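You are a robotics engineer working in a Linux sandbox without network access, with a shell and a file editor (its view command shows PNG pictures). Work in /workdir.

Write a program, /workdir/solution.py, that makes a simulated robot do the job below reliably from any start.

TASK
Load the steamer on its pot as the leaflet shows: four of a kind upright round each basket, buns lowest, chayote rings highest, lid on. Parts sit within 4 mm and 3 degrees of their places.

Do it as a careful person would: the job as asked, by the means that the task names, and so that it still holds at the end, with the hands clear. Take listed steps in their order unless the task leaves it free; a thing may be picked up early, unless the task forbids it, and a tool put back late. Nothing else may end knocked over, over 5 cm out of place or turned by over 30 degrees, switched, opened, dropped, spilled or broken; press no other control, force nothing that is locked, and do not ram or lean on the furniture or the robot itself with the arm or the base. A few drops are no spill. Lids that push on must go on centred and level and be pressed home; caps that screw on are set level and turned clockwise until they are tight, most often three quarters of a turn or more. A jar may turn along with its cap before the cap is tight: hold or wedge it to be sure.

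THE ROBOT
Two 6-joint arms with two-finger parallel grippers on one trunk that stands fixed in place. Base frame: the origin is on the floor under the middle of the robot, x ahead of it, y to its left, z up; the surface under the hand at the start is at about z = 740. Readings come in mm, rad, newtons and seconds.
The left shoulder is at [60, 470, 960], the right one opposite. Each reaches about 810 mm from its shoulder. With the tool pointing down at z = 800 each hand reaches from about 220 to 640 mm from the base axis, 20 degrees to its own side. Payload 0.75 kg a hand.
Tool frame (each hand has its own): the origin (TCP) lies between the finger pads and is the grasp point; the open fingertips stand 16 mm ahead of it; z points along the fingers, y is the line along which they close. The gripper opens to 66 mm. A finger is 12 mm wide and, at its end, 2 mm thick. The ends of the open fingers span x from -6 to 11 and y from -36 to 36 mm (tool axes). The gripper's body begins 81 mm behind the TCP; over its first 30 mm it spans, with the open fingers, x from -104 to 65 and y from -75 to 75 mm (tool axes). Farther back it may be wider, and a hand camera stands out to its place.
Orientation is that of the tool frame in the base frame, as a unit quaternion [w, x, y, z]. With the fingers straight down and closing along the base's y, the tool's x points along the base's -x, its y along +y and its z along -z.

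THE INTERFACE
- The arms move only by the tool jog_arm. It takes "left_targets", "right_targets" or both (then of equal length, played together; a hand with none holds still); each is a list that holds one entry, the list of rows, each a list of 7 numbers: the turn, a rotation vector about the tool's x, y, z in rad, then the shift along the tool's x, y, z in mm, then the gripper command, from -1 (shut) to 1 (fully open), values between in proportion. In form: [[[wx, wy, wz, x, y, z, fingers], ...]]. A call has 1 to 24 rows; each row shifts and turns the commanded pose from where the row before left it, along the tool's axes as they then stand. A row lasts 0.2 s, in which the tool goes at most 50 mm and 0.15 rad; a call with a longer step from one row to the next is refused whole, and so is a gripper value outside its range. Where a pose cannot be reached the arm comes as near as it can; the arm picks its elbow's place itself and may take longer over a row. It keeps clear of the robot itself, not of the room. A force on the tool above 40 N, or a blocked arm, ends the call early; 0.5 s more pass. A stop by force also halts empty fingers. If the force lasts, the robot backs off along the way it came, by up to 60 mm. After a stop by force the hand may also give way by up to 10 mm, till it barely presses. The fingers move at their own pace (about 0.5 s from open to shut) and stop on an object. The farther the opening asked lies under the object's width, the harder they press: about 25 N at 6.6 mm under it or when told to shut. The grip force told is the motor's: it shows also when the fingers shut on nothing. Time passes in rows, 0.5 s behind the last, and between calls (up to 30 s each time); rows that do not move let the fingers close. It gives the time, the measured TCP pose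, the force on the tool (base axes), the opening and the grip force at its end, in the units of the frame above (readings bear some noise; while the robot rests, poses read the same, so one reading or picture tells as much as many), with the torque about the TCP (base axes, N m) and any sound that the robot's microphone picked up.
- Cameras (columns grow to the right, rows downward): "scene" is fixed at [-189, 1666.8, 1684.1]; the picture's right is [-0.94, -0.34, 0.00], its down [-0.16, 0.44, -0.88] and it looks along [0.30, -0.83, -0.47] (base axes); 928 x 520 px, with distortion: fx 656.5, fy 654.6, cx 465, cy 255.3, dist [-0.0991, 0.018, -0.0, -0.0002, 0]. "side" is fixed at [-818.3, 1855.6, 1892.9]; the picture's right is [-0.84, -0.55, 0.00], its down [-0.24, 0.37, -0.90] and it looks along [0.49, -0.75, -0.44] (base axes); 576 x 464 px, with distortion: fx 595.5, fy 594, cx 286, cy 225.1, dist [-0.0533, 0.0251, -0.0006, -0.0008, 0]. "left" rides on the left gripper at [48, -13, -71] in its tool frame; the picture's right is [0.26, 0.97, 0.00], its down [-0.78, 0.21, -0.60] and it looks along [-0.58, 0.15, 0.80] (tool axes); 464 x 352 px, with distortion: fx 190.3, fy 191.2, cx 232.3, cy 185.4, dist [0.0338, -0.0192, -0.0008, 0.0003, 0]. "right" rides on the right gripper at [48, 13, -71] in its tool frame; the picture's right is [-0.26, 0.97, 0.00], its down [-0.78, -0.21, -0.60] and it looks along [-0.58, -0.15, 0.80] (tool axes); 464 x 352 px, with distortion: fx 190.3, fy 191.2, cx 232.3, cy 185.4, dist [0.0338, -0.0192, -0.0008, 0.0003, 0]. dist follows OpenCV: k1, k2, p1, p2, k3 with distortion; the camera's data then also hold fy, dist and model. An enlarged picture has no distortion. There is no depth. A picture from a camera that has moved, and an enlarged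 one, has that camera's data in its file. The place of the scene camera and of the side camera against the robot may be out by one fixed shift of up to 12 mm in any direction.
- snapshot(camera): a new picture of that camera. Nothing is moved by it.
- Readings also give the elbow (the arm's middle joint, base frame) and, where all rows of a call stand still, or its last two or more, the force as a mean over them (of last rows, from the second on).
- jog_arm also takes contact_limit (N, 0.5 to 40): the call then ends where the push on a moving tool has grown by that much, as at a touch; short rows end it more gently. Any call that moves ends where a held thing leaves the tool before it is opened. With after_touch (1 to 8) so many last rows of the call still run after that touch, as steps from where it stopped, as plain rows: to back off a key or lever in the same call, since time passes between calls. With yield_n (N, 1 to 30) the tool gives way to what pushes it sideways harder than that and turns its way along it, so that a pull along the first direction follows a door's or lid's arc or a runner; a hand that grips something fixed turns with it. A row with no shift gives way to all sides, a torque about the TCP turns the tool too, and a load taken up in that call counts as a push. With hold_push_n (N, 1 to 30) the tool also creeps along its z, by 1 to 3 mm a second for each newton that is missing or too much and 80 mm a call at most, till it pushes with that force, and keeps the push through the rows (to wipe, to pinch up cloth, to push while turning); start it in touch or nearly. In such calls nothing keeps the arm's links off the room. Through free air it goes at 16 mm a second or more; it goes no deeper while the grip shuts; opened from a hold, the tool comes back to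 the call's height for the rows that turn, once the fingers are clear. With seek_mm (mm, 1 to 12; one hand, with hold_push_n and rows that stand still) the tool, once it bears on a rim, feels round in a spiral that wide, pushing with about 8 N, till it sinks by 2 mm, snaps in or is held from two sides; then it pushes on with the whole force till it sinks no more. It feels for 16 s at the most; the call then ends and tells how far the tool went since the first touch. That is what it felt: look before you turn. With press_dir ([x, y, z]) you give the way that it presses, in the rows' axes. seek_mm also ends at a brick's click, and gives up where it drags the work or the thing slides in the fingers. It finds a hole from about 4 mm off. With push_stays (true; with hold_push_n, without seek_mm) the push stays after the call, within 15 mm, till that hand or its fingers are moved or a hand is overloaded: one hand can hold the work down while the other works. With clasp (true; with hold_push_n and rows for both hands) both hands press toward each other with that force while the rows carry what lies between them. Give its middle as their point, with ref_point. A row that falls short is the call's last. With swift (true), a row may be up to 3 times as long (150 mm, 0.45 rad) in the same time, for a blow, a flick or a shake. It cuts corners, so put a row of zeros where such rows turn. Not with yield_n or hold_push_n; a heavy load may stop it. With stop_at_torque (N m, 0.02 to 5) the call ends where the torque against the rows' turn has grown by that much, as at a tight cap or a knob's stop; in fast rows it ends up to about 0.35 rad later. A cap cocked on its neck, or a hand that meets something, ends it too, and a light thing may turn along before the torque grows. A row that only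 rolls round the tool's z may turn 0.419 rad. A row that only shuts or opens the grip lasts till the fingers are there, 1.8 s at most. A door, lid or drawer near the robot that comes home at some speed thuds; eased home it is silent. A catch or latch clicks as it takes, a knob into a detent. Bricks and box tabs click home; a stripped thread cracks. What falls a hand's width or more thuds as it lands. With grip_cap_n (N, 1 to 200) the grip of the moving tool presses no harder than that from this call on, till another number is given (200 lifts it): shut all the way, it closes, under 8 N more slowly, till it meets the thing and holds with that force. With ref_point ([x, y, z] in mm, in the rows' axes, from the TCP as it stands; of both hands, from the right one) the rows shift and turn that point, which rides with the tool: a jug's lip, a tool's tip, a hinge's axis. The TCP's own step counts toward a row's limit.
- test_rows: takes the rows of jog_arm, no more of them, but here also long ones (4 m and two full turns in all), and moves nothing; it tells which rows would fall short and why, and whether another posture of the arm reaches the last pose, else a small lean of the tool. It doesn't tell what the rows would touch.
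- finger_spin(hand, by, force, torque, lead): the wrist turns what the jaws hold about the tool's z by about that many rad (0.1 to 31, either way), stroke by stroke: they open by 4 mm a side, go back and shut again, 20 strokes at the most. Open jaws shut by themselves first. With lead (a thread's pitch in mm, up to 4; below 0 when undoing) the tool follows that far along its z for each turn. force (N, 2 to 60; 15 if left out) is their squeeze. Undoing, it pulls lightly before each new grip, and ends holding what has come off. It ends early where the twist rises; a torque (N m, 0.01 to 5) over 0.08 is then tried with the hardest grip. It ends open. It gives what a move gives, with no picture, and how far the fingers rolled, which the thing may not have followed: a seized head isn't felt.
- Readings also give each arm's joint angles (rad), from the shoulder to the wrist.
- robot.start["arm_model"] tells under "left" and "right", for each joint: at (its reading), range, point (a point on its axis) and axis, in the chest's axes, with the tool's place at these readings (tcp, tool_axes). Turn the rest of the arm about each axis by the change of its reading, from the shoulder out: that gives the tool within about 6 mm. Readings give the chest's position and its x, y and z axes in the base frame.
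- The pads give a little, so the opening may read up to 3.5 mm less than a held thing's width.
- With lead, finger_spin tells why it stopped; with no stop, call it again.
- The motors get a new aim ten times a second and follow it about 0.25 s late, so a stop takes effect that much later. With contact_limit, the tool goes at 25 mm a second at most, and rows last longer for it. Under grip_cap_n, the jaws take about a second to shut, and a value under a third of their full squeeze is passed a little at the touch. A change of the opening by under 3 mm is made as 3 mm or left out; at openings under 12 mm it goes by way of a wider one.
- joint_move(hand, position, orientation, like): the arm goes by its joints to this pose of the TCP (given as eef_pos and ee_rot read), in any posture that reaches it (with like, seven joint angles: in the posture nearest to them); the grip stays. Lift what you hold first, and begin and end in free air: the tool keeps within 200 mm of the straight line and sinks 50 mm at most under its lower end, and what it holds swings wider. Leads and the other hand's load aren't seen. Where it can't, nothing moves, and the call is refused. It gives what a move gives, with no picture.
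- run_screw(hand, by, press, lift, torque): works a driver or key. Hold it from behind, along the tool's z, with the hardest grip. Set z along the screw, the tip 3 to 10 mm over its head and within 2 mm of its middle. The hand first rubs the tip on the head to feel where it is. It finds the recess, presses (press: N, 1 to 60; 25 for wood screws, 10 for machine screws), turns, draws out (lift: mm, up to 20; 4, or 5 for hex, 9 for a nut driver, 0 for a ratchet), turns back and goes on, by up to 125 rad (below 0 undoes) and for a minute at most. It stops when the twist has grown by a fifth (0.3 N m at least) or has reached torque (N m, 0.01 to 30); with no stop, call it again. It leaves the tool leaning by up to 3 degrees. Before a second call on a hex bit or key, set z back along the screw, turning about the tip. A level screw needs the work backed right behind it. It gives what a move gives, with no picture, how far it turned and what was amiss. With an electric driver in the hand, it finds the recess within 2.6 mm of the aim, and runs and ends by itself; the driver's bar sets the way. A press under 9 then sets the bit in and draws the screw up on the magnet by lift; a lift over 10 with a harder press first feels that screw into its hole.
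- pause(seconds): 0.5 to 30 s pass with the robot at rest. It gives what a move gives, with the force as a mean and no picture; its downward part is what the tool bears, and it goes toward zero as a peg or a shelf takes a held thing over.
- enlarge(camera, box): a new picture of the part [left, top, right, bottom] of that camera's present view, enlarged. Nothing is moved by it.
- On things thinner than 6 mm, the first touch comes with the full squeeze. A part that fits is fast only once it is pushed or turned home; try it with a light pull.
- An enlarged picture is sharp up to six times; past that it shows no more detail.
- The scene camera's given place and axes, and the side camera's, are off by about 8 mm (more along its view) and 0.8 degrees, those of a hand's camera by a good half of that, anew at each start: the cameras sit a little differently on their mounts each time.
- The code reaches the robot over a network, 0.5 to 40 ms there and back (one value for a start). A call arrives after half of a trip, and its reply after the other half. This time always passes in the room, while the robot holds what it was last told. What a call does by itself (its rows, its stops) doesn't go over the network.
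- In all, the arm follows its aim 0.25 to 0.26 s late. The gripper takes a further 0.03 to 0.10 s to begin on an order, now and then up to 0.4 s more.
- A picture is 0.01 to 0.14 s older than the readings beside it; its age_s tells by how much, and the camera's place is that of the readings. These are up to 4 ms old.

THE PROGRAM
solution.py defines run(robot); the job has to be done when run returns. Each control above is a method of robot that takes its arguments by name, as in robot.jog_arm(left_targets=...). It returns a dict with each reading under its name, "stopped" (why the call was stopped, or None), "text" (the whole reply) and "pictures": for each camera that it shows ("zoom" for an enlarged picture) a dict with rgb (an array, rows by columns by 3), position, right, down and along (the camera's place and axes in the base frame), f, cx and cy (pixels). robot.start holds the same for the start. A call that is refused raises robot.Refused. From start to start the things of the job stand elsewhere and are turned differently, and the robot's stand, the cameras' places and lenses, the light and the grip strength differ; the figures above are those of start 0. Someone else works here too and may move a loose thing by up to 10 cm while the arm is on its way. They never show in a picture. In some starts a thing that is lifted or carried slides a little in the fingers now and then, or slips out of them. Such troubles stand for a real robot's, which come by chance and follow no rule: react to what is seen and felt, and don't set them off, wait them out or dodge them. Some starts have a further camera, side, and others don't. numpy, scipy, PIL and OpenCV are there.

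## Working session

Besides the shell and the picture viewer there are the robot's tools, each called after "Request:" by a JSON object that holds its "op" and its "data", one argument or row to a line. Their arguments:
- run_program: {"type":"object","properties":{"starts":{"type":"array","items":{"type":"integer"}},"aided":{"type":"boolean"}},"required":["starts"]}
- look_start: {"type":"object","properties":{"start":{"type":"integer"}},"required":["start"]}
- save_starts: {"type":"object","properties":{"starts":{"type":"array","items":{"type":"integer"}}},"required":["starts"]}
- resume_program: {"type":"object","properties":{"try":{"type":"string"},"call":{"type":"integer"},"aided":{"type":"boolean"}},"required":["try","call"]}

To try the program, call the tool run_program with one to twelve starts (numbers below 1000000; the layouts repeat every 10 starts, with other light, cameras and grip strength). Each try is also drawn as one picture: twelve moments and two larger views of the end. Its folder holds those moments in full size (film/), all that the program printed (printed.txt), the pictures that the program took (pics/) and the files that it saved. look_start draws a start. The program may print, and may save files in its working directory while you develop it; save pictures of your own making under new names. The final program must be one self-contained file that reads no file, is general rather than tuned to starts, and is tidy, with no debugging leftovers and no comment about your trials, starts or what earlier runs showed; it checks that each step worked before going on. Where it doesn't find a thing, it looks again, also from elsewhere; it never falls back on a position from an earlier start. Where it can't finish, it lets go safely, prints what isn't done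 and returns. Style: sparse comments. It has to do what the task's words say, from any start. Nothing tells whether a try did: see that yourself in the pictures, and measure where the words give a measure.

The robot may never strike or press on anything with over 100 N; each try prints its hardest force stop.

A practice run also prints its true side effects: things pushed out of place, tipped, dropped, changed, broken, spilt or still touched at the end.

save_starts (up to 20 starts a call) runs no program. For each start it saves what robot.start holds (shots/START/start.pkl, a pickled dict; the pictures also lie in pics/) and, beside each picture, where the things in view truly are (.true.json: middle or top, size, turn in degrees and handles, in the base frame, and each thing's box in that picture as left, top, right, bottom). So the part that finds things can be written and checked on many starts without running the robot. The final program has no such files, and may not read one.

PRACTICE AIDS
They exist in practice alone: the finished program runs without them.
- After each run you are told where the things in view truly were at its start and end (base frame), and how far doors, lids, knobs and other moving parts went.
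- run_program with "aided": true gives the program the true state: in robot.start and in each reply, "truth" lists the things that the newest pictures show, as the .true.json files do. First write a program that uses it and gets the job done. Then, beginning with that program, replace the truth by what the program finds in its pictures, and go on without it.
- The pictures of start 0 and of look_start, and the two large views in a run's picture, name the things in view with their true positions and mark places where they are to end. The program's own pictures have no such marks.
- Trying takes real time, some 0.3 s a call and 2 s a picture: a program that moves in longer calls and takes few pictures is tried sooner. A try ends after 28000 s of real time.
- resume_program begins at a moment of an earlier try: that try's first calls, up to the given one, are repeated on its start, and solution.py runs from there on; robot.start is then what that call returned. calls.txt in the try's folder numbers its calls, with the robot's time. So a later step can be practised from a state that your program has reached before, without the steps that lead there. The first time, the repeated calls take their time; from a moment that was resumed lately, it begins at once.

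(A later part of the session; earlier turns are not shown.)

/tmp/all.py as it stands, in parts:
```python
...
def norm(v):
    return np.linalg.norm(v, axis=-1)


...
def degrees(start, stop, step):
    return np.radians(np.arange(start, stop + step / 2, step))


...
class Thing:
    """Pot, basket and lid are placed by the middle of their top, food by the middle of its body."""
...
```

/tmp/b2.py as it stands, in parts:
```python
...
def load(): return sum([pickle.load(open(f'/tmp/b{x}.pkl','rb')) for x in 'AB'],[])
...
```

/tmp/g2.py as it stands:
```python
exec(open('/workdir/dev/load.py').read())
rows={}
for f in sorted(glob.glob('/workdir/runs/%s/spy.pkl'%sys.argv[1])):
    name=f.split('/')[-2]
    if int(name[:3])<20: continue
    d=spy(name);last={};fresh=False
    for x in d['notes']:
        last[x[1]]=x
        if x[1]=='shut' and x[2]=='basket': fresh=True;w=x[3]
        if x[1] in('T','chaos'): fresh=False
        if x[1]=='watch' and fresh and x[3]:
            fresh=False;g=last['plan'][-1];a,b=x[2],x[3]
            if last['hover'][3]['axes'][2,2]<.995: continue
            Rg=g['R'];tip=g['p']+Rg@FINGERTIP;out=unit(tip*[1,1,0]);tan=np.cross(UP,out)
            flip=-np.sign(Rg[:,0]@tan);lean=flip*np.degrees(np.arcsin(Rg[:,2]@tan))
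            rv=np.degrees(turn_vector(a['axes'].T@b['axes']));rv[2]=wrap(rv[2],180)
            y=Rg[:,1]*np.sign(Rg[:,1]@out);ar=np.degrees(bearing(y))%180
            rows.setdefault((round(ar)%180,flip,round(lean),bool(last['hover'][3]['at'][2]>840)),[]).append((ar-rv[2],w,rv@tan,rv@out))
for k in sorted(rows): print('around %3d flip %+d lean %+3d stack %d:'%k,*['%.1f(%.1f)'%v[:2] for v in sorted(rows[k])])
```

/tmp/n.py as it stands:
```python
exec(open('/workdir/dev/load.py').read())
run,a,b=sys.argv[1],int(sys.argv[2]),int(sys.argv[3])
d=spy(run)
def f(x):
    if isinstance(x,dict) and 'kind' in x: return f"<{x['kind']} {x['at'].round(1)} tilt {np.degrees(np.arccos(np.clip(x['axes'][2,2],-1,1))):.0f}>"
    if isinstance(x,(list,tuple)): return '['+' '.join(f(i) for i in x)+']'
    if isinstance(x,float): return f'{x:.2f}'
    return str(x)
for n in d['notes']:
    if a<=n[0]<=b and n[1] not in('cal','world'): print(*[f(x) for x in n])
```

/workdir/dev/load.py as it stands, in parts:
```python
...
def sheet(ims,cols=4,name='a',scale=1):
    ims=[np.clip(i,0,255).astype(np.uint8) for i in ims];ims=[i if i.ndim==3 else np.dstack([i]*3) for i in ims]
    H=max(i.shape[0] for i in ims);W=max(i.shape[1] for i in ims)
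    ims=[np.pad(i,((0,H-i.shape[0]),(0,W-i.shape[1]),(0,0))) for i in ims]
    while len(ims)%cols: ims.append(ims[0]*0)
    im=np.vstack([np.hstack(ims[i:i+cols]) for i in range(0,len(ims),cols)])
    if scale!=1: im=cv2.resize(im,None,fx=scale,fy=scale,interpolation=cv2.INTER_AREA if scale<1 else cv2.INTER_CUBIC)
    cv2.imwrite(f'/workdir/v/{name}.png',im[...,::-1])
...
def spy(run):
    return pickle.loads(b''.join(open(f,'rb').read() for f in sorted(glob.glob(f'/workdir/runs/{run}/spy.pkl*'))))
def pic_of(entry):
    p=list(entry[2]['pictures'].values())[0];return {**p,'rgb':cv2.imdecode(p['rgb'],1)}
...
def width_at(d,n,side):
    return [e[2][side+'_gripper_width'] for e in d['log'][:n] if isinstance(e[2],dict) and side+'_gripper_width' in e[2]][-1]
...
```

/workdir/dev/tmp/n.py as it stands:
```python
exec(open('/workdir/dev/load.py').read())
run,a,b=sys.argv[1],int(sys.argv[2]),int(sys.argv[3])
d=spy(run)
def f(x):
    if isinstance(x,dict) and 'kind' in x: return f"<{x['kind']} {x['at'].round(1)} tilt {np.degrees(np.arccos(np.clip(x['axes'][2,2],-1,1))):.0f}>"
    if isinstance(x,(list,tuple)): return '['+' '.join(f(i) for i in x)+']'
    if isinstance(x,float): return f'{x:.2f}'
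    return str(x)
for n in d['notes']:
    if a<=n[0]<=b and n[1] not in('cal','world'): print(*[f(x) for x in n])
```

```bash
cd /workdir && python3 dev/ev.py '033_*' | cut -c1-200; python3 dev/jolt.py '033_*' | grep -v "done\|regrip\| T " ; python3 /tmp/g2.py '033*'; python3 /tmp/n.py 033_start199 840 960 | grep -v "^  " | cut -c1-170;  python3 /tmp/n.py 033_start179 600 640 | grep -v "^  " | cut -c1-170
```

```text
033_start179 B1 true [-1  0] +0 bel [-0.8 -0.3] +0.3 | B2 true [-2  0] +0 bel [-1.1 -0.8] -0.3 | B3 true [-2  0] +0 bel [-1.4 -0. ] -0.4 | B4 true ? +0 bel [-0.9 -0.7] -0.2
      food 2.0 2.1 1.2 1.0 2.9 1.3 2.5 1.2 2.0 1.1 1.3 2.1
033_start186 B1 true [0 0] +2 bel [-0.2 -0.4] +0.2 | B2 true [1 0] +1 bel [ 0.6 -0.2] -0.2 | B3 true [-1  2] +1 bel [ 0.2 -0.1] +0.2 | B4 true [-7 13] +1 bel [-0.1  0.8] -0.3
      food 0.8 2.0 0.2 0.2 2.2 1.8 0.8 2.1 2.1 2.1 2.1 1.0
033_start191 B1 true [0 0] +0 bel [0.3 0.2] -0.0 | B2 true [ 0 -1] +0 bel [ 0.4 -0.8] +0.0 | B3 true [-1  0] +1 bel [-0.4 -0.9] -0.2 | B4 true [-11  12] +2 bel [ 0.1 -0. ] -0.0
      food 2.2 0.8 0.7 0.7 0.5 0.7 1.4 0.8 0.9 0.9 1.4 1.4
033_start195 B1 true [-1 -1] +1 bel [-1. -0.] +0.5 | B2 true [ 0 -2] +0 bel [-0.2 -0.9] +0.1 | B3 true [-2 -1] +1 bel [-1.5 -0.9] -0.3 | B4 true [-10  14] +0 bel [-0.5 -0.1] -0.4
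      food 0.9 1.7 1.4 1.1 0.8 0.9 0.3 1.8 1.5 1.4 1.4 1.1
033_start196 B1 true [-1  0] +0 bel [-1.1 -0.7] -0.3 | B2 true [0 0] +0 bel [-0.4  0.1] +0.0 | B3 true [ 1 -1] +0 bel [ 0.4 -1. ] +0.1 | B4 true [-12  14] -2 bel [-0.8  0.9] -0.3
      food 0.8 1.6 0.7 1.4 0.9 0.9 0.9 1.6 0.5 0.8 1.6 0.7
033_start197 B1 true [-1  1] +1 bel [-0.5  1.1] +0.0 | B2 true [-1  1] +0 bel [-0.1  1. ] +0.1 | B3 true [-2  0] +1 bel [-0.2 -0. ] -0.1 | B4 true ? +0 bel [0.6 0.1] -0.4
      food 2.5 1.7 0.4 0.8 1.9 1.7 1.4 1.5 1.9 1.9 0.8 0.8
033_start198 B1 true [ 0 -1] +0 bel [ 0.3 -0.8] +0.1 | B2 true [ 0 -1] +0 bel [ 0.7 -0.8] +0.4 | B3 true [1 0] +0 bel [ 0.9 -0.6] -0.3 | B4 true ? +0 bel [1.1 0.5] +0.3
      food 0.9 1.7 2.3 0.9 0.9 1.5 0.6 2.3 0.6 0.9 0.6 0.9
033_start199 B1 true [0 0] +0 bel [-1. -0.] -0.2 | B2 true [ 1 -1] +0 bel [ 0.1 -1. ] -0.2 | B3 true [0 0] +0 bel [-0.4 -0.6] +0.3 | B4 true [-10  14] +0 bel [ 0.4 -0.5] -0.6
      food 2.1 0.3 0.3 1.6 0.3 0.3 0.3 2.4 1.1 1.1 2.1 1.3
033_start179
033_start186
   call 75: P 2/-1
   call 76: P 17/-1
   call 77: P 22/+0
   call 333: F10 3/+2 F13 3/+4 B2 1/-3
033_start191
033_start195
033_start196
   call 77: P 15/-1
   call 78: P 20/+0
   call 150: B1 2/-1
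   call 329: B2 2/+1
   call 575: B3 3/-2
033_start197
033_start198
033_start199
   call 635: B3 1/-2
around  11 flip -1 lean +10 stack 0: 10.8(4.3) 11.0(4.1) 11.4(4.1) 11.5(4.1)
around  11 flip +1 lean  +0 stack 0: 11.6(4.0) 11.9(4.0)
around  34 flip +1 lean  +0 stack 0: 32.9(4.0)
around  56 flip -1 lean  +0 stack 0: 55.5(4.0)
around  56 flip -1 lean +30 stack 0: 53.7(4.5) 54.4(4.3) 55.7(4.3) 55.7(4.5) 56.8(4.8) 57.2(4.1)
around  56 flip +1 lean -34 stack 0: 56.8(5.7)
around  56 flip +1 lean -30 stack 0: 57.1(4.8) 58.5(4.8)
around  79 flip -1 lean  +0 stack 0: 78.1(4.2) 79.1(4.0)
around  79 flip -1 lean +25 stack 0: 74.4(4.1) 76.4(4.4)
around 101 flip -1 lean  +5 stack 0: 101.1(4.1)
around 101 flip -1 lean +10 stack 0: 100.3(4.1) 100.9(4.0) 100.9(4.1) 101.1(4.2) 101.6(4.0) 101.6(4.1) 102.1(4.0)
around 169 flip -1 lean +25 stack 0: 165.6(4.3) 167.2(4.6)
around 169 flip -1 lean +34 stack 0: 165.4(5.2) 165.6(4.8) 166.0(4.9) 166.2(5.5) 168.6(4.9) 169.2(5.3) 173.0(4.8)
around 169 flip +1 lean -34 stack 0: 169.0(5.5) 169.7(5.2) 170.5(5.4)
around 169 flip +1 lean -30 stack 0: 170.8(4.4) 171.8(4.4)
840 watch <lid [485.5 -29.2 980.1] tilt 2> <lid [484.9 -28.8 974.9] tilt 0> <basket [485.2 -27.9 953.6] tilt 0>
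840 done lid [-0.68 -1.47 -0.64] 0.32 -0.11
840 T 840 the lid does not sit right
845 plan lid 5.02 5.11 2.34 {'p': array([ 1.09, -2.99, 22.13]), 'R': array([[ 0.24, -0.94, -0.24],
848 hover left <lid [485.6 -28.9 974.8] tilt 0> <lid [485.3 -28.2 975. ] tilt 0>
851 down [ 0.25  0.41 -1.5 ]
851 regrip lid
853 shut lid 20.00
869 check [2.33 1.45 2.82 1.07] <chayote [465.3 -56.5 922.8] tilt 0> <chayote [507.9   2.9 922.4] tilt 0> <chayote [456.3  -4.2 922.5] tilt 0> <chayote [516.9 -49.6 922.4
869 direct right <chayote [456.3  -4.2 922.5] tilt 0> 1 [True -0.52 0.00]
871 hover right <chayote [456.3  -4.2 922.5] tilt 0> <chayote [456.6  -4.9 922.8] tilt 0>
874 down [-0.03 -0.08 -0.94]
875 shut chayote 31.60
878 hand <chayote [454.8  -6.7 969.6] tilt 0> <chayote [454.9  -6.4 969.6] tilt 0> [0.17 0.16 0.17]
881 slot right 1 [ 0.23 -0.62 -0.32] [-0.23  0.62  1.12]
884 left <chayote [454.6  -7.  923.3] tilt 0> False [-1.38 -0.27  0.39]
886 check [2.40 1.44 0.75 2.06] <chayote [465.4 -56.4 923.5] tilt 0> <chayote [508.1   2.9 923.1] tilt 0> <chayote [516.8 -49.8 923.3] tilt 0> <chayote [454.3  -6.5 923.2
888 plan lid 5.15 5.11 2.37 {'p': array([-1.09,  2.99, 22.13]), 'R': array([[-0.24,  0.94,  0.24],
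894 hover left <lid [348.4 487.2 774.8] tilt 5> None
894 T 894 a lid is not where it was
896 plan lid 5.17 5.11 2.33 {'p': array([-1.09,  2.99, 22.13]), 'R': array([[-0.24,  0.94,  0.24],
900 hover left <lid [348.1 486.8 774.8] tilt 5> None
900 T 900 a lid is not where it was
902 plan lid 5.16 5.11 2.34 {'p': array([-1.09,  2.99, 22.13]), 'R': array([[-0.24,  0.94,  0.24],
907 hover left <lid [348.1 486.8 774.7] tilt 5> None
907 T 907 a lid is not where it was
911 plan lid 5.17 5.11 2.33 {'p': array([-1.09,  2.99, 22.13]), 'R': array([[-0.24,  0.94,  0.24],
916 hover left <lid [348.1 487.2 775. ] tilt 6> None
916 T 916 a lid is not where it was
920 plan lid 5.16 5.11 2.34 {'p': array([-1.09,  2.99, 22.13]), 'R': array([[-0.24,  0.94,  0.24],
925 hover left <lid [348.5 487.2 774.6] tilt 5> None
925 T 925 a lid is not where it was
929 plan lid 5.16 5.11 2.34 {'p': array([-1.09,  2.99, 22.13]), 'R': array([[-0.24,  0.94,  0.24],
935 hover left <lid [348.  487.6 775.1] tilt 5> None
935 T 935 a lid is not where it was
939 plan lid 5.16 5.11 2.34 {'p': array([-1.09,  2.99, 22.13]), 'R': array([[-0.24,  0.94,  0.24],
943 hover left <lid [348.1 487.5 775. ] tilt 5> None
943 T 943 a lid is not where it was
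947 plan lid 4.71 5.11 2.33 {'p': array([ 1.09, -2.99, 22.13]), 'R': array([[ 0.24, -0.94, -0.24],
951 hover left <lid [348.3 487.4 775.2] tilt 5> <lid [346.9 486.3 774.5] tilt 5>
956 down [ 1.38 -0.2  -1.09]
957 shut lid 20.50
600 shut basket 4.50
609 check [2.02 1.30 1.03 2.11] <dumpling [507.3   0.9 877.2] tilt 0> <dumpling [517.4 -49.5 877.4] tilt 0> <dumpling [455.9  -6.3 877.2] tilt 0> <dumpling [464.7 -59.7 8
611 plan basket 5.70 5.36 3.07 {'p': array([-13.19, -69.56, -14.89]), 'R': array([[-0.85,  0.2 , -0.49],
617 hover left <basket [355.1 472.3 796.1] tilt 17> None
617 T 617 a basket is not where it was
621 plan basket 5.66 5.36 3.05 {'p': array([-13.19, -69.56, -14.89]), 'R': array([[-0.85,  0.2 , -0.49],
625 hover left <basket [358.7 476.6 796.4] tilt 16> None
625 T 625 a basket is not where it was
629 plan basket 4.83 5.46 2.86 {'p': array([ 38.05,  59.72, -13.98]), 'R': array([[ 0.75, -0.56,  0.35],
633 hover left <basket [357.6 477.  796.5] tilt 16> <basket [353.3 470.  800.8] tilt 6>
635 hover left <basket [353.3 470.  800.8] tilt 16> <basket [356.  475.8 807.2] tilt 8>
638 down [-1.16 -0.68 -0.59]
639 shut basket 4.20
```

```bash
cd /workdir && cat > /tmp/u4.py <<'EOF'
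exec(open('/workdir/dev/load.py').read())
d=spy('033_start199');e=spy('033_start179');f=spy('032_start199')
sheet([pic_of(d['log'][n])['rgb'] for n in (887,893,950)]+[pic_of(e['log'][n])['rgb'] for n in (610,616,634)]+[pic_of(f['log'][743])['rgb']],4,'a')
for n in (607,610):
    r=e['log'][n][2];t=r.get('truth');t=t['things'] if isinstance(t,dict) else t
    print([x for x in t if 'basket' in x['name'] and x['centre'][1]>300])
EOF
python3 /tmp/u4.py; cat src/c_a_ware.py
```

```text
[{'name': 'small bamboo basket', 'centre': [352.0, 463.0, 775.0], 'size': [150.0, 150.0, 56.0], 'yaw': -59.0, 'tilt': 6, 'foot_top_z': [738.0, 811.0]}]
[{'name': 'small bamboo basket', 'centre': [352.0, 463.0, 775.0], 'size': [150.0, 150.0, 56.0], 'yaw': -59.0, 'tilt': 6, 'foot_top_z': [738.0, 811.0]}]


# ---------------------------------------------------------------- pot, baskets and lid

@dataclass(eq=False)
class Thing:
    """Pot, basket and lid are placed by the middle of their top, food by the middle of its body."""
    kind: str
    at: np.ndarray
    axes: np.ndarray

    @property
    def yaw(self):
        return bearing(self.axes[:, 0])

    @property
    def tilt(self):
        return tilt_of(self.axes[:, 2])

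    def hull(self):
        """Points round the thing."""
        axis = self.axes[:, 2]
        if self.kind in FOODS:
            profile = FOODS[self.kind].profile[[0, 2, -2, -1]]
            return np.concatenate([circle(self.at + z * axis, radius, 8, axis) for radius, z in profile])
        return np.concatenate([circle(self.at - z * axis, 77, 16, axis) for z in (0, HEIGHT[self.kind])])


def tipped(axis):
    """The shortest turn that takes the vertical to an axis."""
    return turn(unit(np.cross(UP, axis) + [1e-9, 0, 0]) * tilt_of(axis))


def slats(view, at, axis):
    """Axes whose x lies across the slats of a basket, and the slats' contrast."""
    step, size, axes = 1.5, 1024, tipped(axis)
    flat = square(60, step)
    points = at - BASKET_DEPTH * axis + flat @ axes[:, :2].T
    ways = points - view.at
    mouth = view.at + ways * ((at - view.at) @ axis / (ways @ axis))[..., None]
    seen = view.sees(points) & (norm(flat) < 60) & (norm(mouth - at) < 66)
    if seen.sum() < 500:
        return axes, 0.0
    shade = sample(view.light + 2 * view.yellowness, view.project(points))
    shade = (shade - blur_within(shade, seen, 5)) * blur(seen, 1.5) * seen
    waves = np.stack(np.meshgrid(*[np.fft.fftfreq(size, step)] * 2, indexing='ij'), -1)
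    power = np.abs(np.fft.fft2(shade, (size, size))) ** 2 * (np.abs(norm(waves) * SLAT_PITCH - 1) < 0.15)
    peak = waves.reshape(-1, 2)[power.argmax()]
    weights = (power - 0.6 * power.max()).clip(0) * (norm(waves - peak) < 0.2 / SLAT_PITCH)
    return axes @ about(2, bearing(np.tensordot(weights, waves))), np.sqrt(power.max()) / seen.sum()


def along_slats(view, basket):
    """The basket turned to where the view shows its slats, if it shows them."""
    across, contrast = slats(view, basket.at, basket.axes[:, 2])
    if contrast >= SLAT_CONTRAST:
        return Thing('basket', basket.at, across @ about(2, np.pi * (across[:, 0] @ basket.axes[:, 0] < 0)))


def handle_yaw(views, at):
    """Heading of the line through the pot's two handles."""
    bars = [(x, side * 22, 0, 1) for x in (84, 88, 92, 96) for side in (-1, 1)]
    bars += [(102.5, y, 1, 0) for y in (-12, -4, 4, 12)]
    bars = np.array(bars + [(-x, y, dx, dy) for x, y, dx, dy in bars])
    flat = bars[:, :2] + np.array([0, -7.5, 7.5])[:, None, None] * bars[:, 2:]
    angles = degrees(0, 179.75, 0.25)
    points = at - 17 * UP + np.einsum('aij,knj->akni', about(2, angles)[:, :, :2], flat)
    scores, counts = np.zeros(len(angles)), np.zeros(len(angles))
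    for view in views:
        ways = unit(view.at - points)
        seen = view.sees(points) & (norm(points + ways * (17 / ways[..., 2:]) - at) > 78)
        shade = sample(view.light, view.project(points))
        scores += (np.clip(shade[:, 1:].min(1) - shade[:, 0], -0.1, 1.0) * seen.all(1)).sum(1)
        counts += seen.all(1).sum(1)
    scores /= np.maximum(counts, counts.max() / 2 + 1)
    offsets = wrap(angles - angles[scores.argmax()], np.pi)
    weights = (scores - 0.7 * scores.max()).clip(0) * (np.abs(offsets) < 0.1) + 1e-12
    return angles[scores.argmax()] + np.average(offsets, weights=weights)


def weave(view, at, axes):
    """The lid's pose up to whole squares of its weave, and the weave's contrast."""
    flat, middle = square(64, 1.5), at - 2 * axes[:, 2]
    points = middle + flat @ axes[:, :2].T
    seen = view.sees(points) & (norm(flat) < 64) & (norm(flat) > 12)
    if seen.sum() < 800:
        return at, axes, 0.0
    shade = np.log(sample(view.rgb[..., 2], view.project(points)) + 10)
    shade = (blur_within(shade, seen, 1.2) - blur_within(shade, seen, 2.5)).clip(-0.1, 0.1)[seen]
    rays = points[seen] - view.at
    radii = norm(flat[seen] - flat[seen].mean(0))

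    def frame(x):
        return view.at + (middle - view.at) * (1 + x[3]), axes @ turn([x[0], x[1], 0]) @ about(2, x[2])

    def waves(x, reach):
        origin, turned = frame(x)
        lengths = (origin - view.at) @ turned[:, 2] / (rays @ turned[:, 2])
        spots = (view.at - origin + rays * lengths[:, None]) @ turned[:, :2]
        weights = np.exp(-(radii / reach) ** 2)
        return (weights * shade) @ np.exp(1j * np.pi * spots @ [[1, 1], [1, -1]] / WEAVE_PITCH) / weights.sum()

    def fading(x, reach):
        return -np.sqrt(np.abs(waves(x, reach)).prod())

    x = min(itertools.product([0], [0], degrees(-45, 42, 3), (-0.05, 0, 0.05)), key=lambda x: fading(x, 30))
    for reach in (30, 90):
        options = {'initial_simplex': x + 0.02 * np.eye(5, 4), 'xatol': 5e-4, 'fatol': 1e-4}
        x = minimize(fading, x, args=(reach,), method='Nelder-Mead', options=options).x
    origin, turned = frame(x)
    shift = np.angle(waves(x, 90) * [-1, 1]) @ [[1, 1], [1, -1]] * WEAVE_PITCH / (2 * np.pi)
    return origin + turned @ np.r_[shift, 2], turned, -fading(x, 90) / shade.std()


def lid_in(view, near):
    at, axes = near.at, near.axes
    for _ in range(2):
        at, axes, contrast = weave(view, at, axes)
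        cells = square(2, 1).reshape(-1, 2)
        middles = at + WEAVE_PITCH * cells @ axes[:, :2].T
        rings = [middles[:, None] + circle(np.zeros(3), radius, 60, axes[:, 2]) for radius in (73, 77)]
        seen = view.sees(rings[0]) & view.sees(rings[1])
        steps = norm(sample(view.rgb, view.project(rings[0])) - sample(view.rgb, view.project(rings[1])))
        edges = (np.minimum(steps, 70) * seen).sum(1) / (seen.sum(1) + 5)
        at, axes = middles[edges.argmax()], axes @ about(2, cells[edges.argmax()].sum() % 2 * np.pi / 2)
    if contrast > 0.25 and edges.max() > 15:
        return Thing('lid', at, axes @ about(2, np.pi * (axes[:, 0] @ near.axes[:, 0] < 0)))


def rim_contrast(view, centres, axis, band):
    """How well rims with these middles lie on the picture's edges."""
    rings = [centres[..., None, :] + circle(np.zeros(3), radius, 60, axis)
             for radius in (band[0] + 2, np.mean(band), band[1] - 2)]
    outside, top, inside = (sample(view.rgb, view.project(ring)) for ring in rings)
    seen = view.sees(rings[0]) & view.sees(rings[2])
    edges = np.sqrt(np.minimum(norm(top - outside), 70) * np.minimum(norm(top - inside) + 10, 70))
    return (edges * seen).sum(-1) / (seen.sum(-1) + 5)


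def rim_in(view, guesses, loose, least):
    kind, fits = guesses[0].kind, []
    band = POT_BAND if kind == 'pot' else BASKET_BAND
    for near in guesses:
        axis, shifts = near.axes[:, 2], square(15, 1.5).reshape(-1, 2) @ near.axes[:, :2].T
        shift = shifts[(rim_contrast(view, near.at + shifts, axis, band) - 0.03 * norm(shifts) ** 2).argmax()]
        for start in (near.at, near.at + shift):
            fit = fit_rim([view], start, band, loose, (4, 3, 2, 1.5), axis)
            if fit and len(fit[2][0].rays) > least and norm(fit[0] - near.at) < 28 and fit[2][0].share > 0.68:
                fits.append(fit[2][0])
        if near is guesses[0] and any(fit.share > 0.88 for fit in fits):
            break
    if fits:
        best = max(fits, key=lambda fit: rim_contrast(view, fit.centre, fit.axis, band) + 10 * fit.share)
        seen = Thing(kind, best.centre, tipped(best.axis) @ tipped(guesses[0].axes[:, 2]).T @ guesses[0].axes)
        return kind == 'basket' and along_slats(view, seen) or seen


def ware_in(view, guesses, loose=(10, 10, 10, 0.05, 0.05), least=35):
    """The pot, a basket or the lid, measured near one of the poses that it is thought to have."""
    if guesses[0].kind == 'lid':
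        return next(filter(None, (lid_in(view, near) for near in guesses)), None)
    return rim_in(view, guesses, loose, least)


def baskets_in(view, centre, half):
    found = []
    for sighting in find_rims(view, BASKET_BAND, centre, half, 0):
        axes, contrast = slats(view, sighting.centre, sighting.axis)
        if contrast > SLAT_CONTRAST and view.steepness(sighting.centre) > 0.55:
            found.append((Thing('basket', sighting.centre, axes), sighting))
    return found


def lids_in(view, centre, half):
    points, pixels, seen = view.plan_view(centre, half, 3.0)
    bamboo = sample(view.bamboo().astype(np.float32), pixels) * seen
    cover = [cv2.filter2D(bamboo, -1, disc(*radii, 3), borderType=cv2.BORDER_CONSTANT) for radii in ((0, 72), (81, 93))]
    guesses = [points[i, j] for i, j in peaks(cover[0] - 0.7 * cover[1], 0.45, 35)]
    lids = [lid_in(view, Thing('lid', at, np.eye(3))) for at in guesses if view.steepness(at) > 0.6]
    return [lid for lid in lids if lid]


def level_in(view, kind, centre, half):
    """Baskets or lids with their tops in a level square."""
    return [basket for basket, _ in baskets_in(view, centre, half)] if kind == 'basket' else lids_in(view, centre, half)


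def leaning_in(view, kind, centre, half, others):
    """A basket or the lid that lies in a level square with one edge propped up, away from the other places."""
    centre = at_height(centre, MAT + HEIGHT[kind] + 15)
    points, pixels, seen = view.plan_view(centre, half + 100, 2.0)
    bamboo, green = sample(blur(view.bamboo(), 1), pixels) * seen, np.log(sample(view.rgb[..., 1], pixels) + 20)
    ridge = np.clip(blur(green, 0.8) - blur(green, 3), -0.04, 0.08) / 0.08 * bamboo
    ridge = blur(cv2.dilate(np.float32(ridge), np.ones((2, 2))), 0.7)
    likely = (cv2.filter2D(bamboo, -1, disc(0, 50, 2)) > 0.6) & (norm(points - centre) < half)
    for other in others:
        likely &= norm(points - view.on_plane(view.project(other), centre[2])) > 60
    places, guesses = points[::2, ::2][likely[::2, ::2]], []
    if not len(places):
        return None
    for tilt, way, ground in itertools.product(degrees(6, 48, 6), degrees(0, 345, 15), (TABLE, MAT)):
        axis = np.sin(tilt) * heading(way) + np.cos(tilt) * UP
        height = ground + 68 * np.sin(tilt) + HEIGHT[kind] * axis[2]
        tops = view.at + (places - view.at) * (height - view.at[2]) / (centre - view.at)[2]
        rays = tops[:, None] + circle(-view.at, 72, 36, axis)
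        cells = (view.at + rays * (centre - view.at)[2] / rays[..., 2:] - points[0, 0]) / 2
        scores = sample(ridge, cells[..., 1::-1]).mean(1)
        guesses.append((scores.max(), Thing(kind, tops[scores.argmax()], tipped(axis))))
    distinct = []
    for guess in best_first(guesses):
        if len(distinct) < 8 and all(norm(guess.axes[:, 2] - other.axes[:, 2]) > 0.2 for other in distinct):
            distinct.append(guess)
    fits = [fit for fit in (ware_in(view, [guess], (10, 10, 5, 0.12, 0.12)) for guess in distinct) if fit]
    if kind == 'lid':
        return next(iter(fits), None)
    contrasts = {fit: slats(view, fit.at, fit.axes[:, 2])[1] for fit in fits}
    return max((fit for fit in fits if contrasts[fit] > SLAT_CONTRAST), default=None,
               key=lambda fit: rim_contrast(view, fit.at, fit.axes[:, 2], BASKET_BAND) + 200 * contrasts[fit])
```

View /workdir/v/a.png

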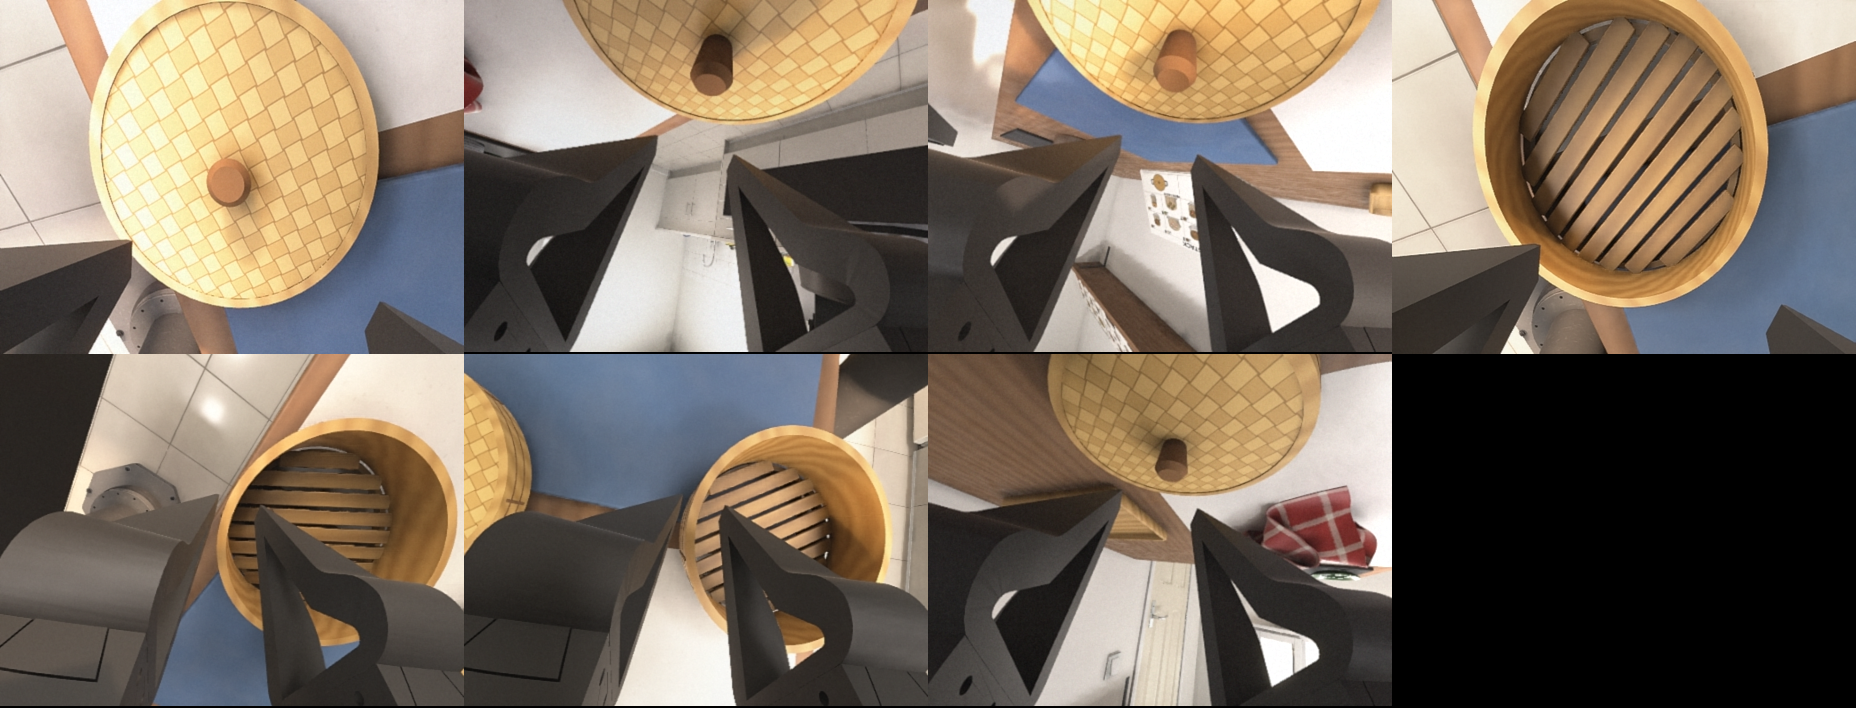

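```bash
cd /workdir && sed -n 1,233p src/b_view.py
```

```text
# ---------------------------------------------------------------- pictures

def sample(image, pixels):
    shape = pixels.shape[:-1]
    u = np.nan_to_num(pixels).clip(-9e3, 9e3).astype(np.float32).reshape(shape[0], -1, 2)
    values = cv2.remap(image, u[..., 0], u[..., 1], cv2.INTER_LINEAR, borderMode=cv2.BORDER_CONSTANT)
    return values.reshape(shape + image.shape[2:])


def blur(image, sigma):
    return cv2.GaussianBlur(image.astype(np.float32), (0, 0), sigma)


def blur_within(image, mask, sigma):
    return blur(image * mask, sigma) / (blur(mask, sigma) + 1e-6)


def disc(inner, outer, step):
    radius = np.hypot(*np.mgrid[-outer:outer + step / 2:step, -outer:outer + step / 2:step])
    kernel = (radius >= inner) & (radius <= outer)
    return kernel.astype(np.float32) / kernel.sum()


def square(half, step):
    return np.stack(np.meshgrid(*[np.arange(-half, half + step / 2, step)] * 2, indexing='ij'), -1)


def circle(centre, radius, count=120, axis=UP):
    across = unit(np.cross([0.0, 1.0, 0.0], axis))
    angle = np.linspace(0, 2 * np.pi, count, endpoint=False)[:, None]
    return centre + radius * (np.cos(angle) * across + np.sin(angle) * np.cross(axis, across))


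class View:
    """An undistorted picture of a hand camera, placed by the arm's model."""

    def __init__(self, model, picture, width):
        self.model, self.width = model, width
        self.q = model.joints_of_picture(picture)
        self.focal = np.array([picture['f'], picture.get('fy', picture['f'])])
        self.middle = np.array([picture['cx'], picture['cy']])
        self.zoom = picture['f'] / model.lens[0]
        K = np.array([[self.focal[0], 0, self.middle[0]], [0, self.focal[1], self.middle[1]], [0, 0, 1]])
        self.size = picture['rgb'].shape[1::-1]
        distortion = np.array(picture.get('dist', np.zeros(5)))
        maps = cv2.initUndistortRectifyMap(K, distortion, None, K, self.size, cv2.CV_32FC1)
        self.rgb = cv2.remap(picture['rgb'], *maps, cv2.INTER_CUBIC, borderMode=cv2.BORDER_REPLICATE) * model.white
        self.inside = (maps[0] > 1) & (maps[0] < self.size[0] - 2) & (maps[1] > 1) & (maps[1] < self.size[1] - 2)
        red, green, blue = cv2.split(np.log(blur(self.rgb, 0.7) + 4))
        self.redness, self.yellowness, self.light = red - green, green - blue, np.log(self.rgb.max(2) + 10)
        self.place()

    def place(self, margin=2.0):
        self.at, self.axes = self.model.camera(self.q)
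        self.tcp, self.tool = self.model.pose(self.q)
        self.free = self.inside.astype(np.float32)
        s = np.array([-margin, 20, 40, 55, 72])
        inner, outer, front, back = finger_faces(self.width, s)
        for side in (-1, 1):
            points = [np.c_[x, side * y, 16 - s]
                      for x in (front + margin, back - margin) for y in (inner - margin, outer + margin)]
            self.hide(self.tcp + np.concatenate(points) @ self.tool.T)

    def hide(self, points):
        """Takes the hull of some points out of the usable part of the picture."""
        cv2.fillConvexPoly(self.free, cv2.convexHull(self.project(points).clip(-3e3, 3e3).round().astype(np.int32)), 0)

    def project(self, points):
        local = (points - self.at) @ self.axes
        return local[..., :2] / np.maximum(local[..., 2:], 1.0) * self.focal + self.middle

    def local_rays(self, pixels):
        flat = (np.asarray(pixels) - self.middle) / self.focal
        return np.concatenate([flat, np.ones_like(flat[..., :1])], -1)

    def rays(self, pixels):
        return self.local_rays(pixels) @ self.axes.T

    def on_plane(self, pixels, z):
        rays = self.rays(pixels)
        return self.at + rays * ((z - self.at[2]) / np.minimum(rays[..., 2], -1e-3))[..., None]

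    def sees(self, points):
        return sample(self.free, self.project(points)) > 0.99

    def steepness(self, point):
        return unit(self.at - point)[..., 2]

    def plan_view(self, centre, half, step):
        """The level square round a point: its points, their pixels and where they are in sight."""
        points = centre + square(half, step) @ np.eye(2, 3)
        pixels = self.project(points)
        return points, pixels, (sample(self.free, pixels) > 0.99) & (self.steepness(points) > 0.42)

    def bamboo(self):
        return (self.redness > 0) & (self.redness < 0.4) & (self.yellowness > 0.13 + 0.8 * self.redness)

    def wood(self):
        return (self.redness > 0.07) & (self.yellowness > 0.06) & ~self.bamboo()

    def balance_white(self):
        """Takes the camera's colour cast from the fingers, which are grey."""
        self.place(-1.5)
        colours = self.rgb[self.inside & (self.free == 0) & (self.light > 3.5) & (self.light < 4.8)] + 4
        self.model.white = np.median(colours[:, 1:2] / colours, 0).astype(np.float32)


# ---------------------------------------------------------------- rims

@dataclass
class Sighting:
    """Rays from a camera to a rim; share is the part of the rim in sight that they cover."""
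    view: View
    centre: np.ndarray
    axis: np.ndarray
    radius: float
    rays: np.ndarray
    weights: np.ndarray
    share: float


def rim_edges(view, centre, axis, band, reach):
    """Rays to the middle of a rim's top face, sought within reach pixels of where it should be."""
    points = [circle(centre, radius, axis=axis) for radius in band]
    outer, inner = (view.project(p) for p in points)
    along = np.roll(outer, -1, 0) - np.roll(outer, 1, 0)
    normals = unit(along[:, ::-1] * [1, -1] + 1e-9)
    normals *= np.sign(((outer - inner) * normals).sum(1))[:, None] * view.zoom
    seen = view.sees(points[0]) & view.sees(points[1])
    if seen.sum() < 12:
        return None
    outer, inner, normals, points = outer[seen], inner[seen], normals[seen], [p[seen] for p in points]
    steps = np.arange(-reach - 2, reach + 2.01, 0.25)
    profiles = [sample(view.rgb, edge[:, None] + steps[:, None] * normals[:, None]) for edge in (outer, inner)]
    slopes = [4 * gaussian_filter1d(profile, 2.5, axis=1, order=1) for profile in profiles]
    strengths = [norm(slope) / 1.7 for slope in slopes]
    # A lit inner wall can be as bright as the rim; the outer edge then counts alone where it is an outline.
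    alone = 0.15 * (band == BASKET_BAND) * (((points[0] - centre) * (view.at - points[0])).sum(1) < 0)
    if band == BASKET_BAND:
        strengths[1] = np.maximum(slopes[1][..., :2].mean(2), 0)
    both = strengths[0] * np.maximum(strengths[1], alone[:, None] * strengths[0]) * (np.abs(steps) <= reach)
    near = np.abs(np.arange(len(steps)) - both.argmax(1)[:, None]) <= 6
    rows, shifts, heights = np.arange(len(outer)), [], []
    for strength in strengths:
        k = np.where(near, strength, -1).argmax(1).clip(1, len(steps) - 2)
        a, b, c = strength[rows, k - 1], strength[rows, k], strength[rows, k + 1]
        shifts.append(steps[k] + 0.125 * np.clip((a - c) / (a - 2 * b + c - 1e-9), -4, 4))
        heights.append(b)
    bleed = np.average(shifts[0] - shifts[1], weights=np.min(heights, 0).clip(0.01, 6) ** 2) / 2
    shift = np.where(heights[1] < np.minimum(alone * heights[0], 3), shifts[0] - bleed, np.mean(shifts, 0))
    heights[1] = np.maximum(heights[1], alone * heights[0])
    middle = view.project((points[0] + points[1]) / 2) + shift[:, None] * normals
    per_mm = ((outer - inner) * normals).sum(1) / (band[0] - band[1]) / view.zoom ** 2
    contrast = np.sqrt(heights[0] * heights[1])
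    good = (contrast > 2.5) & (np.min(heights, 0) > 0.8)
    return view.local_rays(middle[good]), (np.minimum(per_mm, 2.0) * np.minimum(contrast / 8, 1))[good], seen.sum()


def rim_misses(at, rays, centre, axis, radius):
    reach = (centre - at) @ axis / (rays @ axis)
    return norm(at + rays * reach[:, None] - centre) - radius


def tilted(x):
    return np.array([x[0], x[1], np.sqrt(1 - min(x[0] ** 2 + x[1] ** 2, 0.9))])


def fit_rim(views, centre, band, loose=(10, 10, 10, 0.05, 0.05), reaches=(7, 4, 2, 1.5), axis=UP):
    """Middle and axis of a rim near a guess, with what each view shows of it."""
    guess = np.r_[centre, axis[:2]]
    x = guess.copy()
    for reach in reaches:
        found = [(view, rim_edges(view, x[:3], tilted(x[3:]), band, reach)) for view in views]
        found = [(view, *edges) for view, edges in found if edges and len(edges[0]) > 10]
        if not found:
            return None

        def misses(x):
            return [rim_misses(view.at, rays @ view.axes.T, x[:3], tilted(x[3:]), np.mean(band)) * weights
                    for view, rays, weights, _ in found]

        x = least_squares(lambda x: np.concatenate(misses(x) + [0.5 * (x - guess) / loose]), x, loss='cauchy',
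                          f_scale=max(reach / 4, 0.5), x_scale=[1, 1, 1, 0.02, 0.02], max_nfev=15).x
    sightings = []
    for (view, rays, weights, tried), miss in zip(found, misses(x)):
        good = np.abs(miss) < 0.6
        share = good.sum() / tried
        sightings.append(Sighting(view, x[:3], tilted(x[3:]), np.mean(band), rays[good], weights[good], share))
    return x[:3], tilted(x[3:]), sightings


def peaks(score, floor, apart):
    score = score.copy()
    for _ in range(10):
        i, j = np.unravel_index(score.argmax(), score.shape)
        if score[i, j] < floor:
            return
        yield i, j
        score[max(i - apart, 0):i + apart, max(j - apart, 0):j + apart] = -np.inf


def find_rims(view, band, centre, half, unsure):
    """Rims of one kind in a level square; unsure is the camera's possible error of aim."""
    step = 2.0
    points, pixels, seen = view.plan_view(centre, half, step)
    radius = np.hypot(*np.mgrid[-50:51, -50:51]) * step

    def mean_under(image, kernel, least):
        cover = fftconvolve(seen.astype(np.float32), kernel / kernel.sum(), 'same')
        return fftconvolve(image * seen, kernel / kernel.sum(), 'same') / np.maximum(cover, least)

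    sizes = np.arange(-1, 1.01, 0.25) * unsure * 100 if unsure > 0.01 else [0.0]
    if band == BASKET_BAND:
        green = np.log(sample(view.rgb[..., 1], pixels) + 20)
        ridge = np.clip(blur(green, 0.8) - blur(green, 3), -0.04, 0.08) / 0.08 * sample(blur(view.bamboo(), 1), pixels)
        scores = [mean_under(ridge, 1.0 * (np.abs(radius - 72 - size) < 2.2), 0.7) for size in sizes]
    else:
        grey = sample(np.clip((0.28 - np.abs(view.redness + view.yellowness)) / 0.12, 0, 1), pixels)
        scores = [mean_under(grey, 1.0 * (np.abs(radius - 70 - size) < 6), 0.7)
                  - 1.5 * mean_under(grey, 1.0 * (np.abs(radius - 86 - size) < 6), 0.3) for size in sizes]
    found = []
    for i, j in peaks(np.max(scores, 0), 0.2, 25):
        scale = 1 + sizes[np.argmax([score[i, j] for score in scores])] / 74
        loose = np.array([10, 10, 5, 0.03, 0.03]) + unsure * np.array([100, 100, 200, 1, 1])
        fit = fit_rim([view], view.at + (points[i, j] - view.at) / scale, band, loose, (6, 4, 3, 2, 1.5))
        if fit and fit[2][0].share > 0.65 and len(fit[2][0].rays) > 45:
            sighting = fit[2][0]
            sighting.centre = view.on_plane(view.project(fit[0]), centre[2])
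            if all(norm(sighting.centre - other.centre) > 100 for other in found):
                found.append(sighting)
    return found
```

```bash
cd /workdir && cat > /tmp/w1.py <<'EOF'
exec(open('/workdir/dev/load.py').read())
import multiprocessing as mp
cv2.setNumThreads(1)
def one(name):
    d=spy(name);out=[];m=None;last={}
    for x in d['notes']:
        last[x[1]]=x
        if x[1]=='hover' and x[3]['kind'] in('lid','basket') and 'plan' in last:
            for n,what in((last['plan'][0]-1,'exam'),(x[0]-1,'hover')):
                r=d['log'][n][2];t=r.get('truth');t=t['things'] if isinstance(t,dict) else t
                t=[y for y in t or [] if x[3]['kind'] in y['name'] and norm((np.array(y['centre'])-x[3]['at'])[:2])<45 and abs(y['centre'][2]+25-x[3]['at'][2])<26]
                out.append(dict(run=name,n=n,what=what,entry=d['log'][n],w=width_at(d,n,'left'),start={**d['start'],'pictures':{'left':d['start']['pictures']['left']}},err=last['cal'][2],thing=x[3],seen=x[4],true=t[0] if t else None))
    return out
names=[f.split('/')[-2] for f in sorted(glob.glob('/workdir/runs/0[23]*/spy.pkl'))]
with mp.Pool(2) as p: C=sum(p.map(one,[n for n in names if int(n[:3])>=22]),[])
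for c in C: c['entry']=(c['entry'][0],c['entry'][1],{'pictures':c['entry'][2]['pictures']})
for i in range(0,len(C),100): pickle.dump(C[i:i+100],open(f'/tmp/ware_{i//100}.pkl','wb'))
print(len(C))
for c in C:
    if c['what']=='hover':
        th=Thing(**c['thing']);se=c['seen'] and Thing(**c['seen'])
        if not se or th.tilt>0.05 or (c['true'] or {}).get('tilt',0)>2 or norm(se.at-th.at)>3:
            print(c['run'],c['n'],th.kind,th.at.round(1),'tilt %.0f'%np.degrees(th.tilt),'->',se and ((se.at-th.at).round(1),round(np.degrees(se.tilt))),c['true'] and (c['true']['centre'][2],c['true'].get('tilt')))
EOF
python3 /tmp/w1.py
```

```text
554
022_start119 419 basket [356.4 462.2 802.3] tilt 6 -> (array([-0.3,  0.1,  0.5]), 6) (775.0, 6)
022_start119 445 basket [357.8 460.9 802.2] tilt 7 -> (array([-0.3,  0.4,  0.3]), 7) (775.0, 7)
022_start119 591 lid [622.6 455.7 775. ] tilt 5 -> (array([29.2,  7.1, -0.4]), 5) None
022_start119 599 lid [651.8 463.  775. ] tilt 5 -> (array([ 0.6,  0.3, -0.6]), 5) None
024_start139 410 basket [355.3 459.9 801.7] tilt 7 -> (array([ 0.4, -0.6,  0.8]), 6) (775.0, 6)
024_start139 570 lid [621.3 452.6 775.2] tilt 6 -> (array([-0.1,  0.2, -0.2]), 5) None
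025_start150 137 basket [459.6 235.3 803. ] tilt 8 -> (array([-0.3, -0.7,  1.3]), 8) (776.0, 7)
025_start152 112 basket [330.9 302.9 804.1] tilt 8 -> (array([-0.6,  1.2, -0.2]), 8) (776.0, 7)
025_start152 162 basket [340.7 199.6 800.7] tilt 4 -> (array([-1.3,  0.3, -0. ]), 4) (773.0, 4)
025_start152 181 basket [338.1 202.8 800.5] tilt 5 -> (array([-0.9,  0.6,  0.1]), 5) (773.0, 4)
025_start152 321 basket [504.  101.  961.7] tilt 13 -> (array([ 1.8, -6.5, -1.5]), 13) (932.0, 16)
025_start152 323 basket [505.8  94.5 960.2] tilt 13 -> (array([-0. ,  0.3,  0.2]), 13) (932.0, 16)
025_start154 136 basket [480.7 140.6 904.8] tilt 1 -> (array([ 1.9, -4.2,  0.5]), 1) (885.0, 6)
025_start154 156 basket [477.7 134.3 904.5] tilt 16 -> (array([ 0.3, -0.5,  0.1]), 16) (884.0, 16)
025_start155 144 basket [567.4 273.9 826.6] tilt 13 -> (array([-1.4, -6.3, -4.3]), 13) (778.0, 0)
025_start155 146 basket [566.  267.6 822.3] tilt 13 -> None (778.0, 0)
025_start155 244 lid [562.8 441.6 779.5] tilt 0 -> None None
025_start155 294 lid [499.3 410.7 778.9] tilt 0 -> None None
025_start155 323 lid [445.  342.5 777.9] tilt 4 -> (array([-0.4,  0.2,  0.2]), 0) None
025_start157 101 basket [382.1 102.8 856.9] tilt 20 -> (array([-0.9,  1.1, -0.5]), 20) (835.0, 9)
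025_start157 125 basket [365.8 126.7 859.8] tilt 7 -> (array([-5.4,  2.1,  0.6]), 7) (838.0, 0)
025_start157 163 basket [317.6 212.  825. ] tilt 42 -> (array([-0.4,  0.1,  0.3]), 42) (805.0, 42)
025_start158 277 basket [343.  117.7 818.8] tilt 28 -> (array([-0.2,  0. ,  0.3]), 28) (795.0, 28)
025_start158 303 basket [337.2 139.1 801.1] tilt 6 -> (array([-0. ,  0.5, -0.8]), 6) (774.0, 5)
025_start159 76 basket [355.6 461.1 802.5] tilt 6 -> (array([-0.5,  0. ,  0.6]), 6) (775.0, 6)
025_start159 247 basket [496.6 467.6 818.9] tilt 15 -> (array([ 0. , -1.3,  3.3]), 15) (792.0, 15)
025_start159 271 basket [551.4 382.7 821.7] tilt 19 -> (array([0.6, 0.9, 1.2]), 17) (796.0, 17)
026_start149 74 basket [355.9 460.4 801.8] tilt 6 -> (array([-0.2, -0.7,  0.6]), 6) (775.0, 6)
026_start149 573 lid [622.4 453.3 774.4] tilt 6 -> (array([-0.9,  0.4,  0. ]), 5) None
029_start179 77 basket [358.4 463.4 801.6] tilt 6 -> (array([-0.7, -0. ,  0.2]), 6) (775.0, 6)
029_start179 584 lid [624.3 458.3 774.1] tilt 6 -> (array([ 0.1, -0.9, -0.1]), 6) None
032_start179 74 basket [357.  463.9 801.7] tilt 6 -> (array([-0.1, -0.5,  0.7]), 6) (775.0, 6)
032_start179 694 lid [623.3 458.7 774.5] tilt 6 -> (array([ 0. , -0.8, -0.1]), 6) None
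032_start196 916 basket [496.2 -50.9 958.8] tilt 4 -> (array([ 1.1, -0.1,  0.5]), 4) (931.0, 4)
032_start196 1060 basket [486.6 -50.9 957.1] tilt 9 -> (array([ 0.1, -0. ,  0.3]), 9) (930.0, 9)
032_start196 1089 basket [487.9 -49.6 958. ] tilt 6 -> (array([ 0.1, -0.6,  0.2]), 6) (930.0, 6)
032_start196 1120 basket [486.4 -48.  957.8] tilt 6 -> (array([ 0.9, -0.1,  0. ]), 6) (930.0, 6)
032_start199 74 basket [356.8 463.5 802.3] tilt 6 -> (array([-0.6,  0.2,  0.6]), 6) (775.0, 6)
032_start199 743 lid [623.1 457.5 775.6] tilt 5 -> (array([ 9.7, 14.1,  0.1]), 4) None
032_start199 750 lid [635.3 485.4 774.5] tilt 5 -> (array([-0.1,  0.1,  0.1]), 5) None
033_start179 74 basket [357.9 463.  801.3] tilt 6 -> (array([-0.3, -0.4,  0.8]), 6) (775.0, 6)
033_start179 561 basket [358.7 466.3 801.6] tilt 6 -> (array([-0.2, -0.1, -0.2]), 6) (775.0, 6)
033_start179 616 basket [355.1 472.3 796.1] tilt 17 -> None (775.0, 6)
033_start179 624 basket [358.7 476.6 796.4] tilt 16 -> None (775.0, 6)
033_start179 632 basket [357.6 477.  796.5] tilt 16 -> (array([-4.2, -7. ,  4.4]), 6) (775.0, 6)
033_start179 634 basket [353.3 470.  800.8] tilt 16 -> (array([2.7, 5.8, 6.4]), 8) (775.0, 6)
033_start179 820 lid [624.3 457.3 774. ] tilt 6 -> (array([-0.8, -0.4,  0.2]), 6) None
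033_start179 878 lid [356.6 482.  773.6] tilt 5 -> None None
033_start179 885 lid [356.3 482.1 774.1] tilt 6 -> None None
033_start179 891 lid [356.2 482.3 773.7] tilt 6 -> None None
033_start179 899 lid [356.6 482.1 773.9] tilt 5 -> (array([-0.8,  0. , -0.1]), 6) None
033_start191 569 basket [349.7 446.6 805. ] tilt 0 -> (array([-1.9, -2. , -3.6]), 0) (778.0, 0)
033_start199 74 basket [355.8 462.9 802.8] tilt 6 -> (array([-0.4,  0.4,  0.2]), 6) (775.0, 6)
033_start199 597 basket [353.5 469.9 802.7] tilt 6 -> (array([-0.3, -0.3, -0.1]), 6) (775.0, 6)
033_start199 664 basket [349.4 477.2 802.3] tilt 5 -> (array([-0.5,  1.7, -0. ]), 5) (774.0, 6)
033_start199 816 lid [622.5 456.8 775.8] tilt 5 -> (array([-0.6,  0.1, -0.1]), 5) None
033_start199 893 lid [348.4 487.2 774.8] tilt 5 -> None None
033_start199 899 lid [348.1 486.8 774.8] tilt 5 -> None None
033_start199 906 lid [348.1 486.8 774.7] tilt 5 -> None None
033_start199 915 lid [348.1 487.2 775. ] tilt 6 -> None None
033_start199 924 lid [348.5 487.2 774.6] tilt 5 -> None None
033_start199 934 lid [348.  487.6 775.1] tilt 5 -> None None
033_start199 942 lid [348.1 487.5 775. ] tilt 5 -> None None
033_start199 950 lid [348.3 487.4 775.2] tilt 5 -> (array([-1.4, -1.1, -0.7]), 5) None
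```

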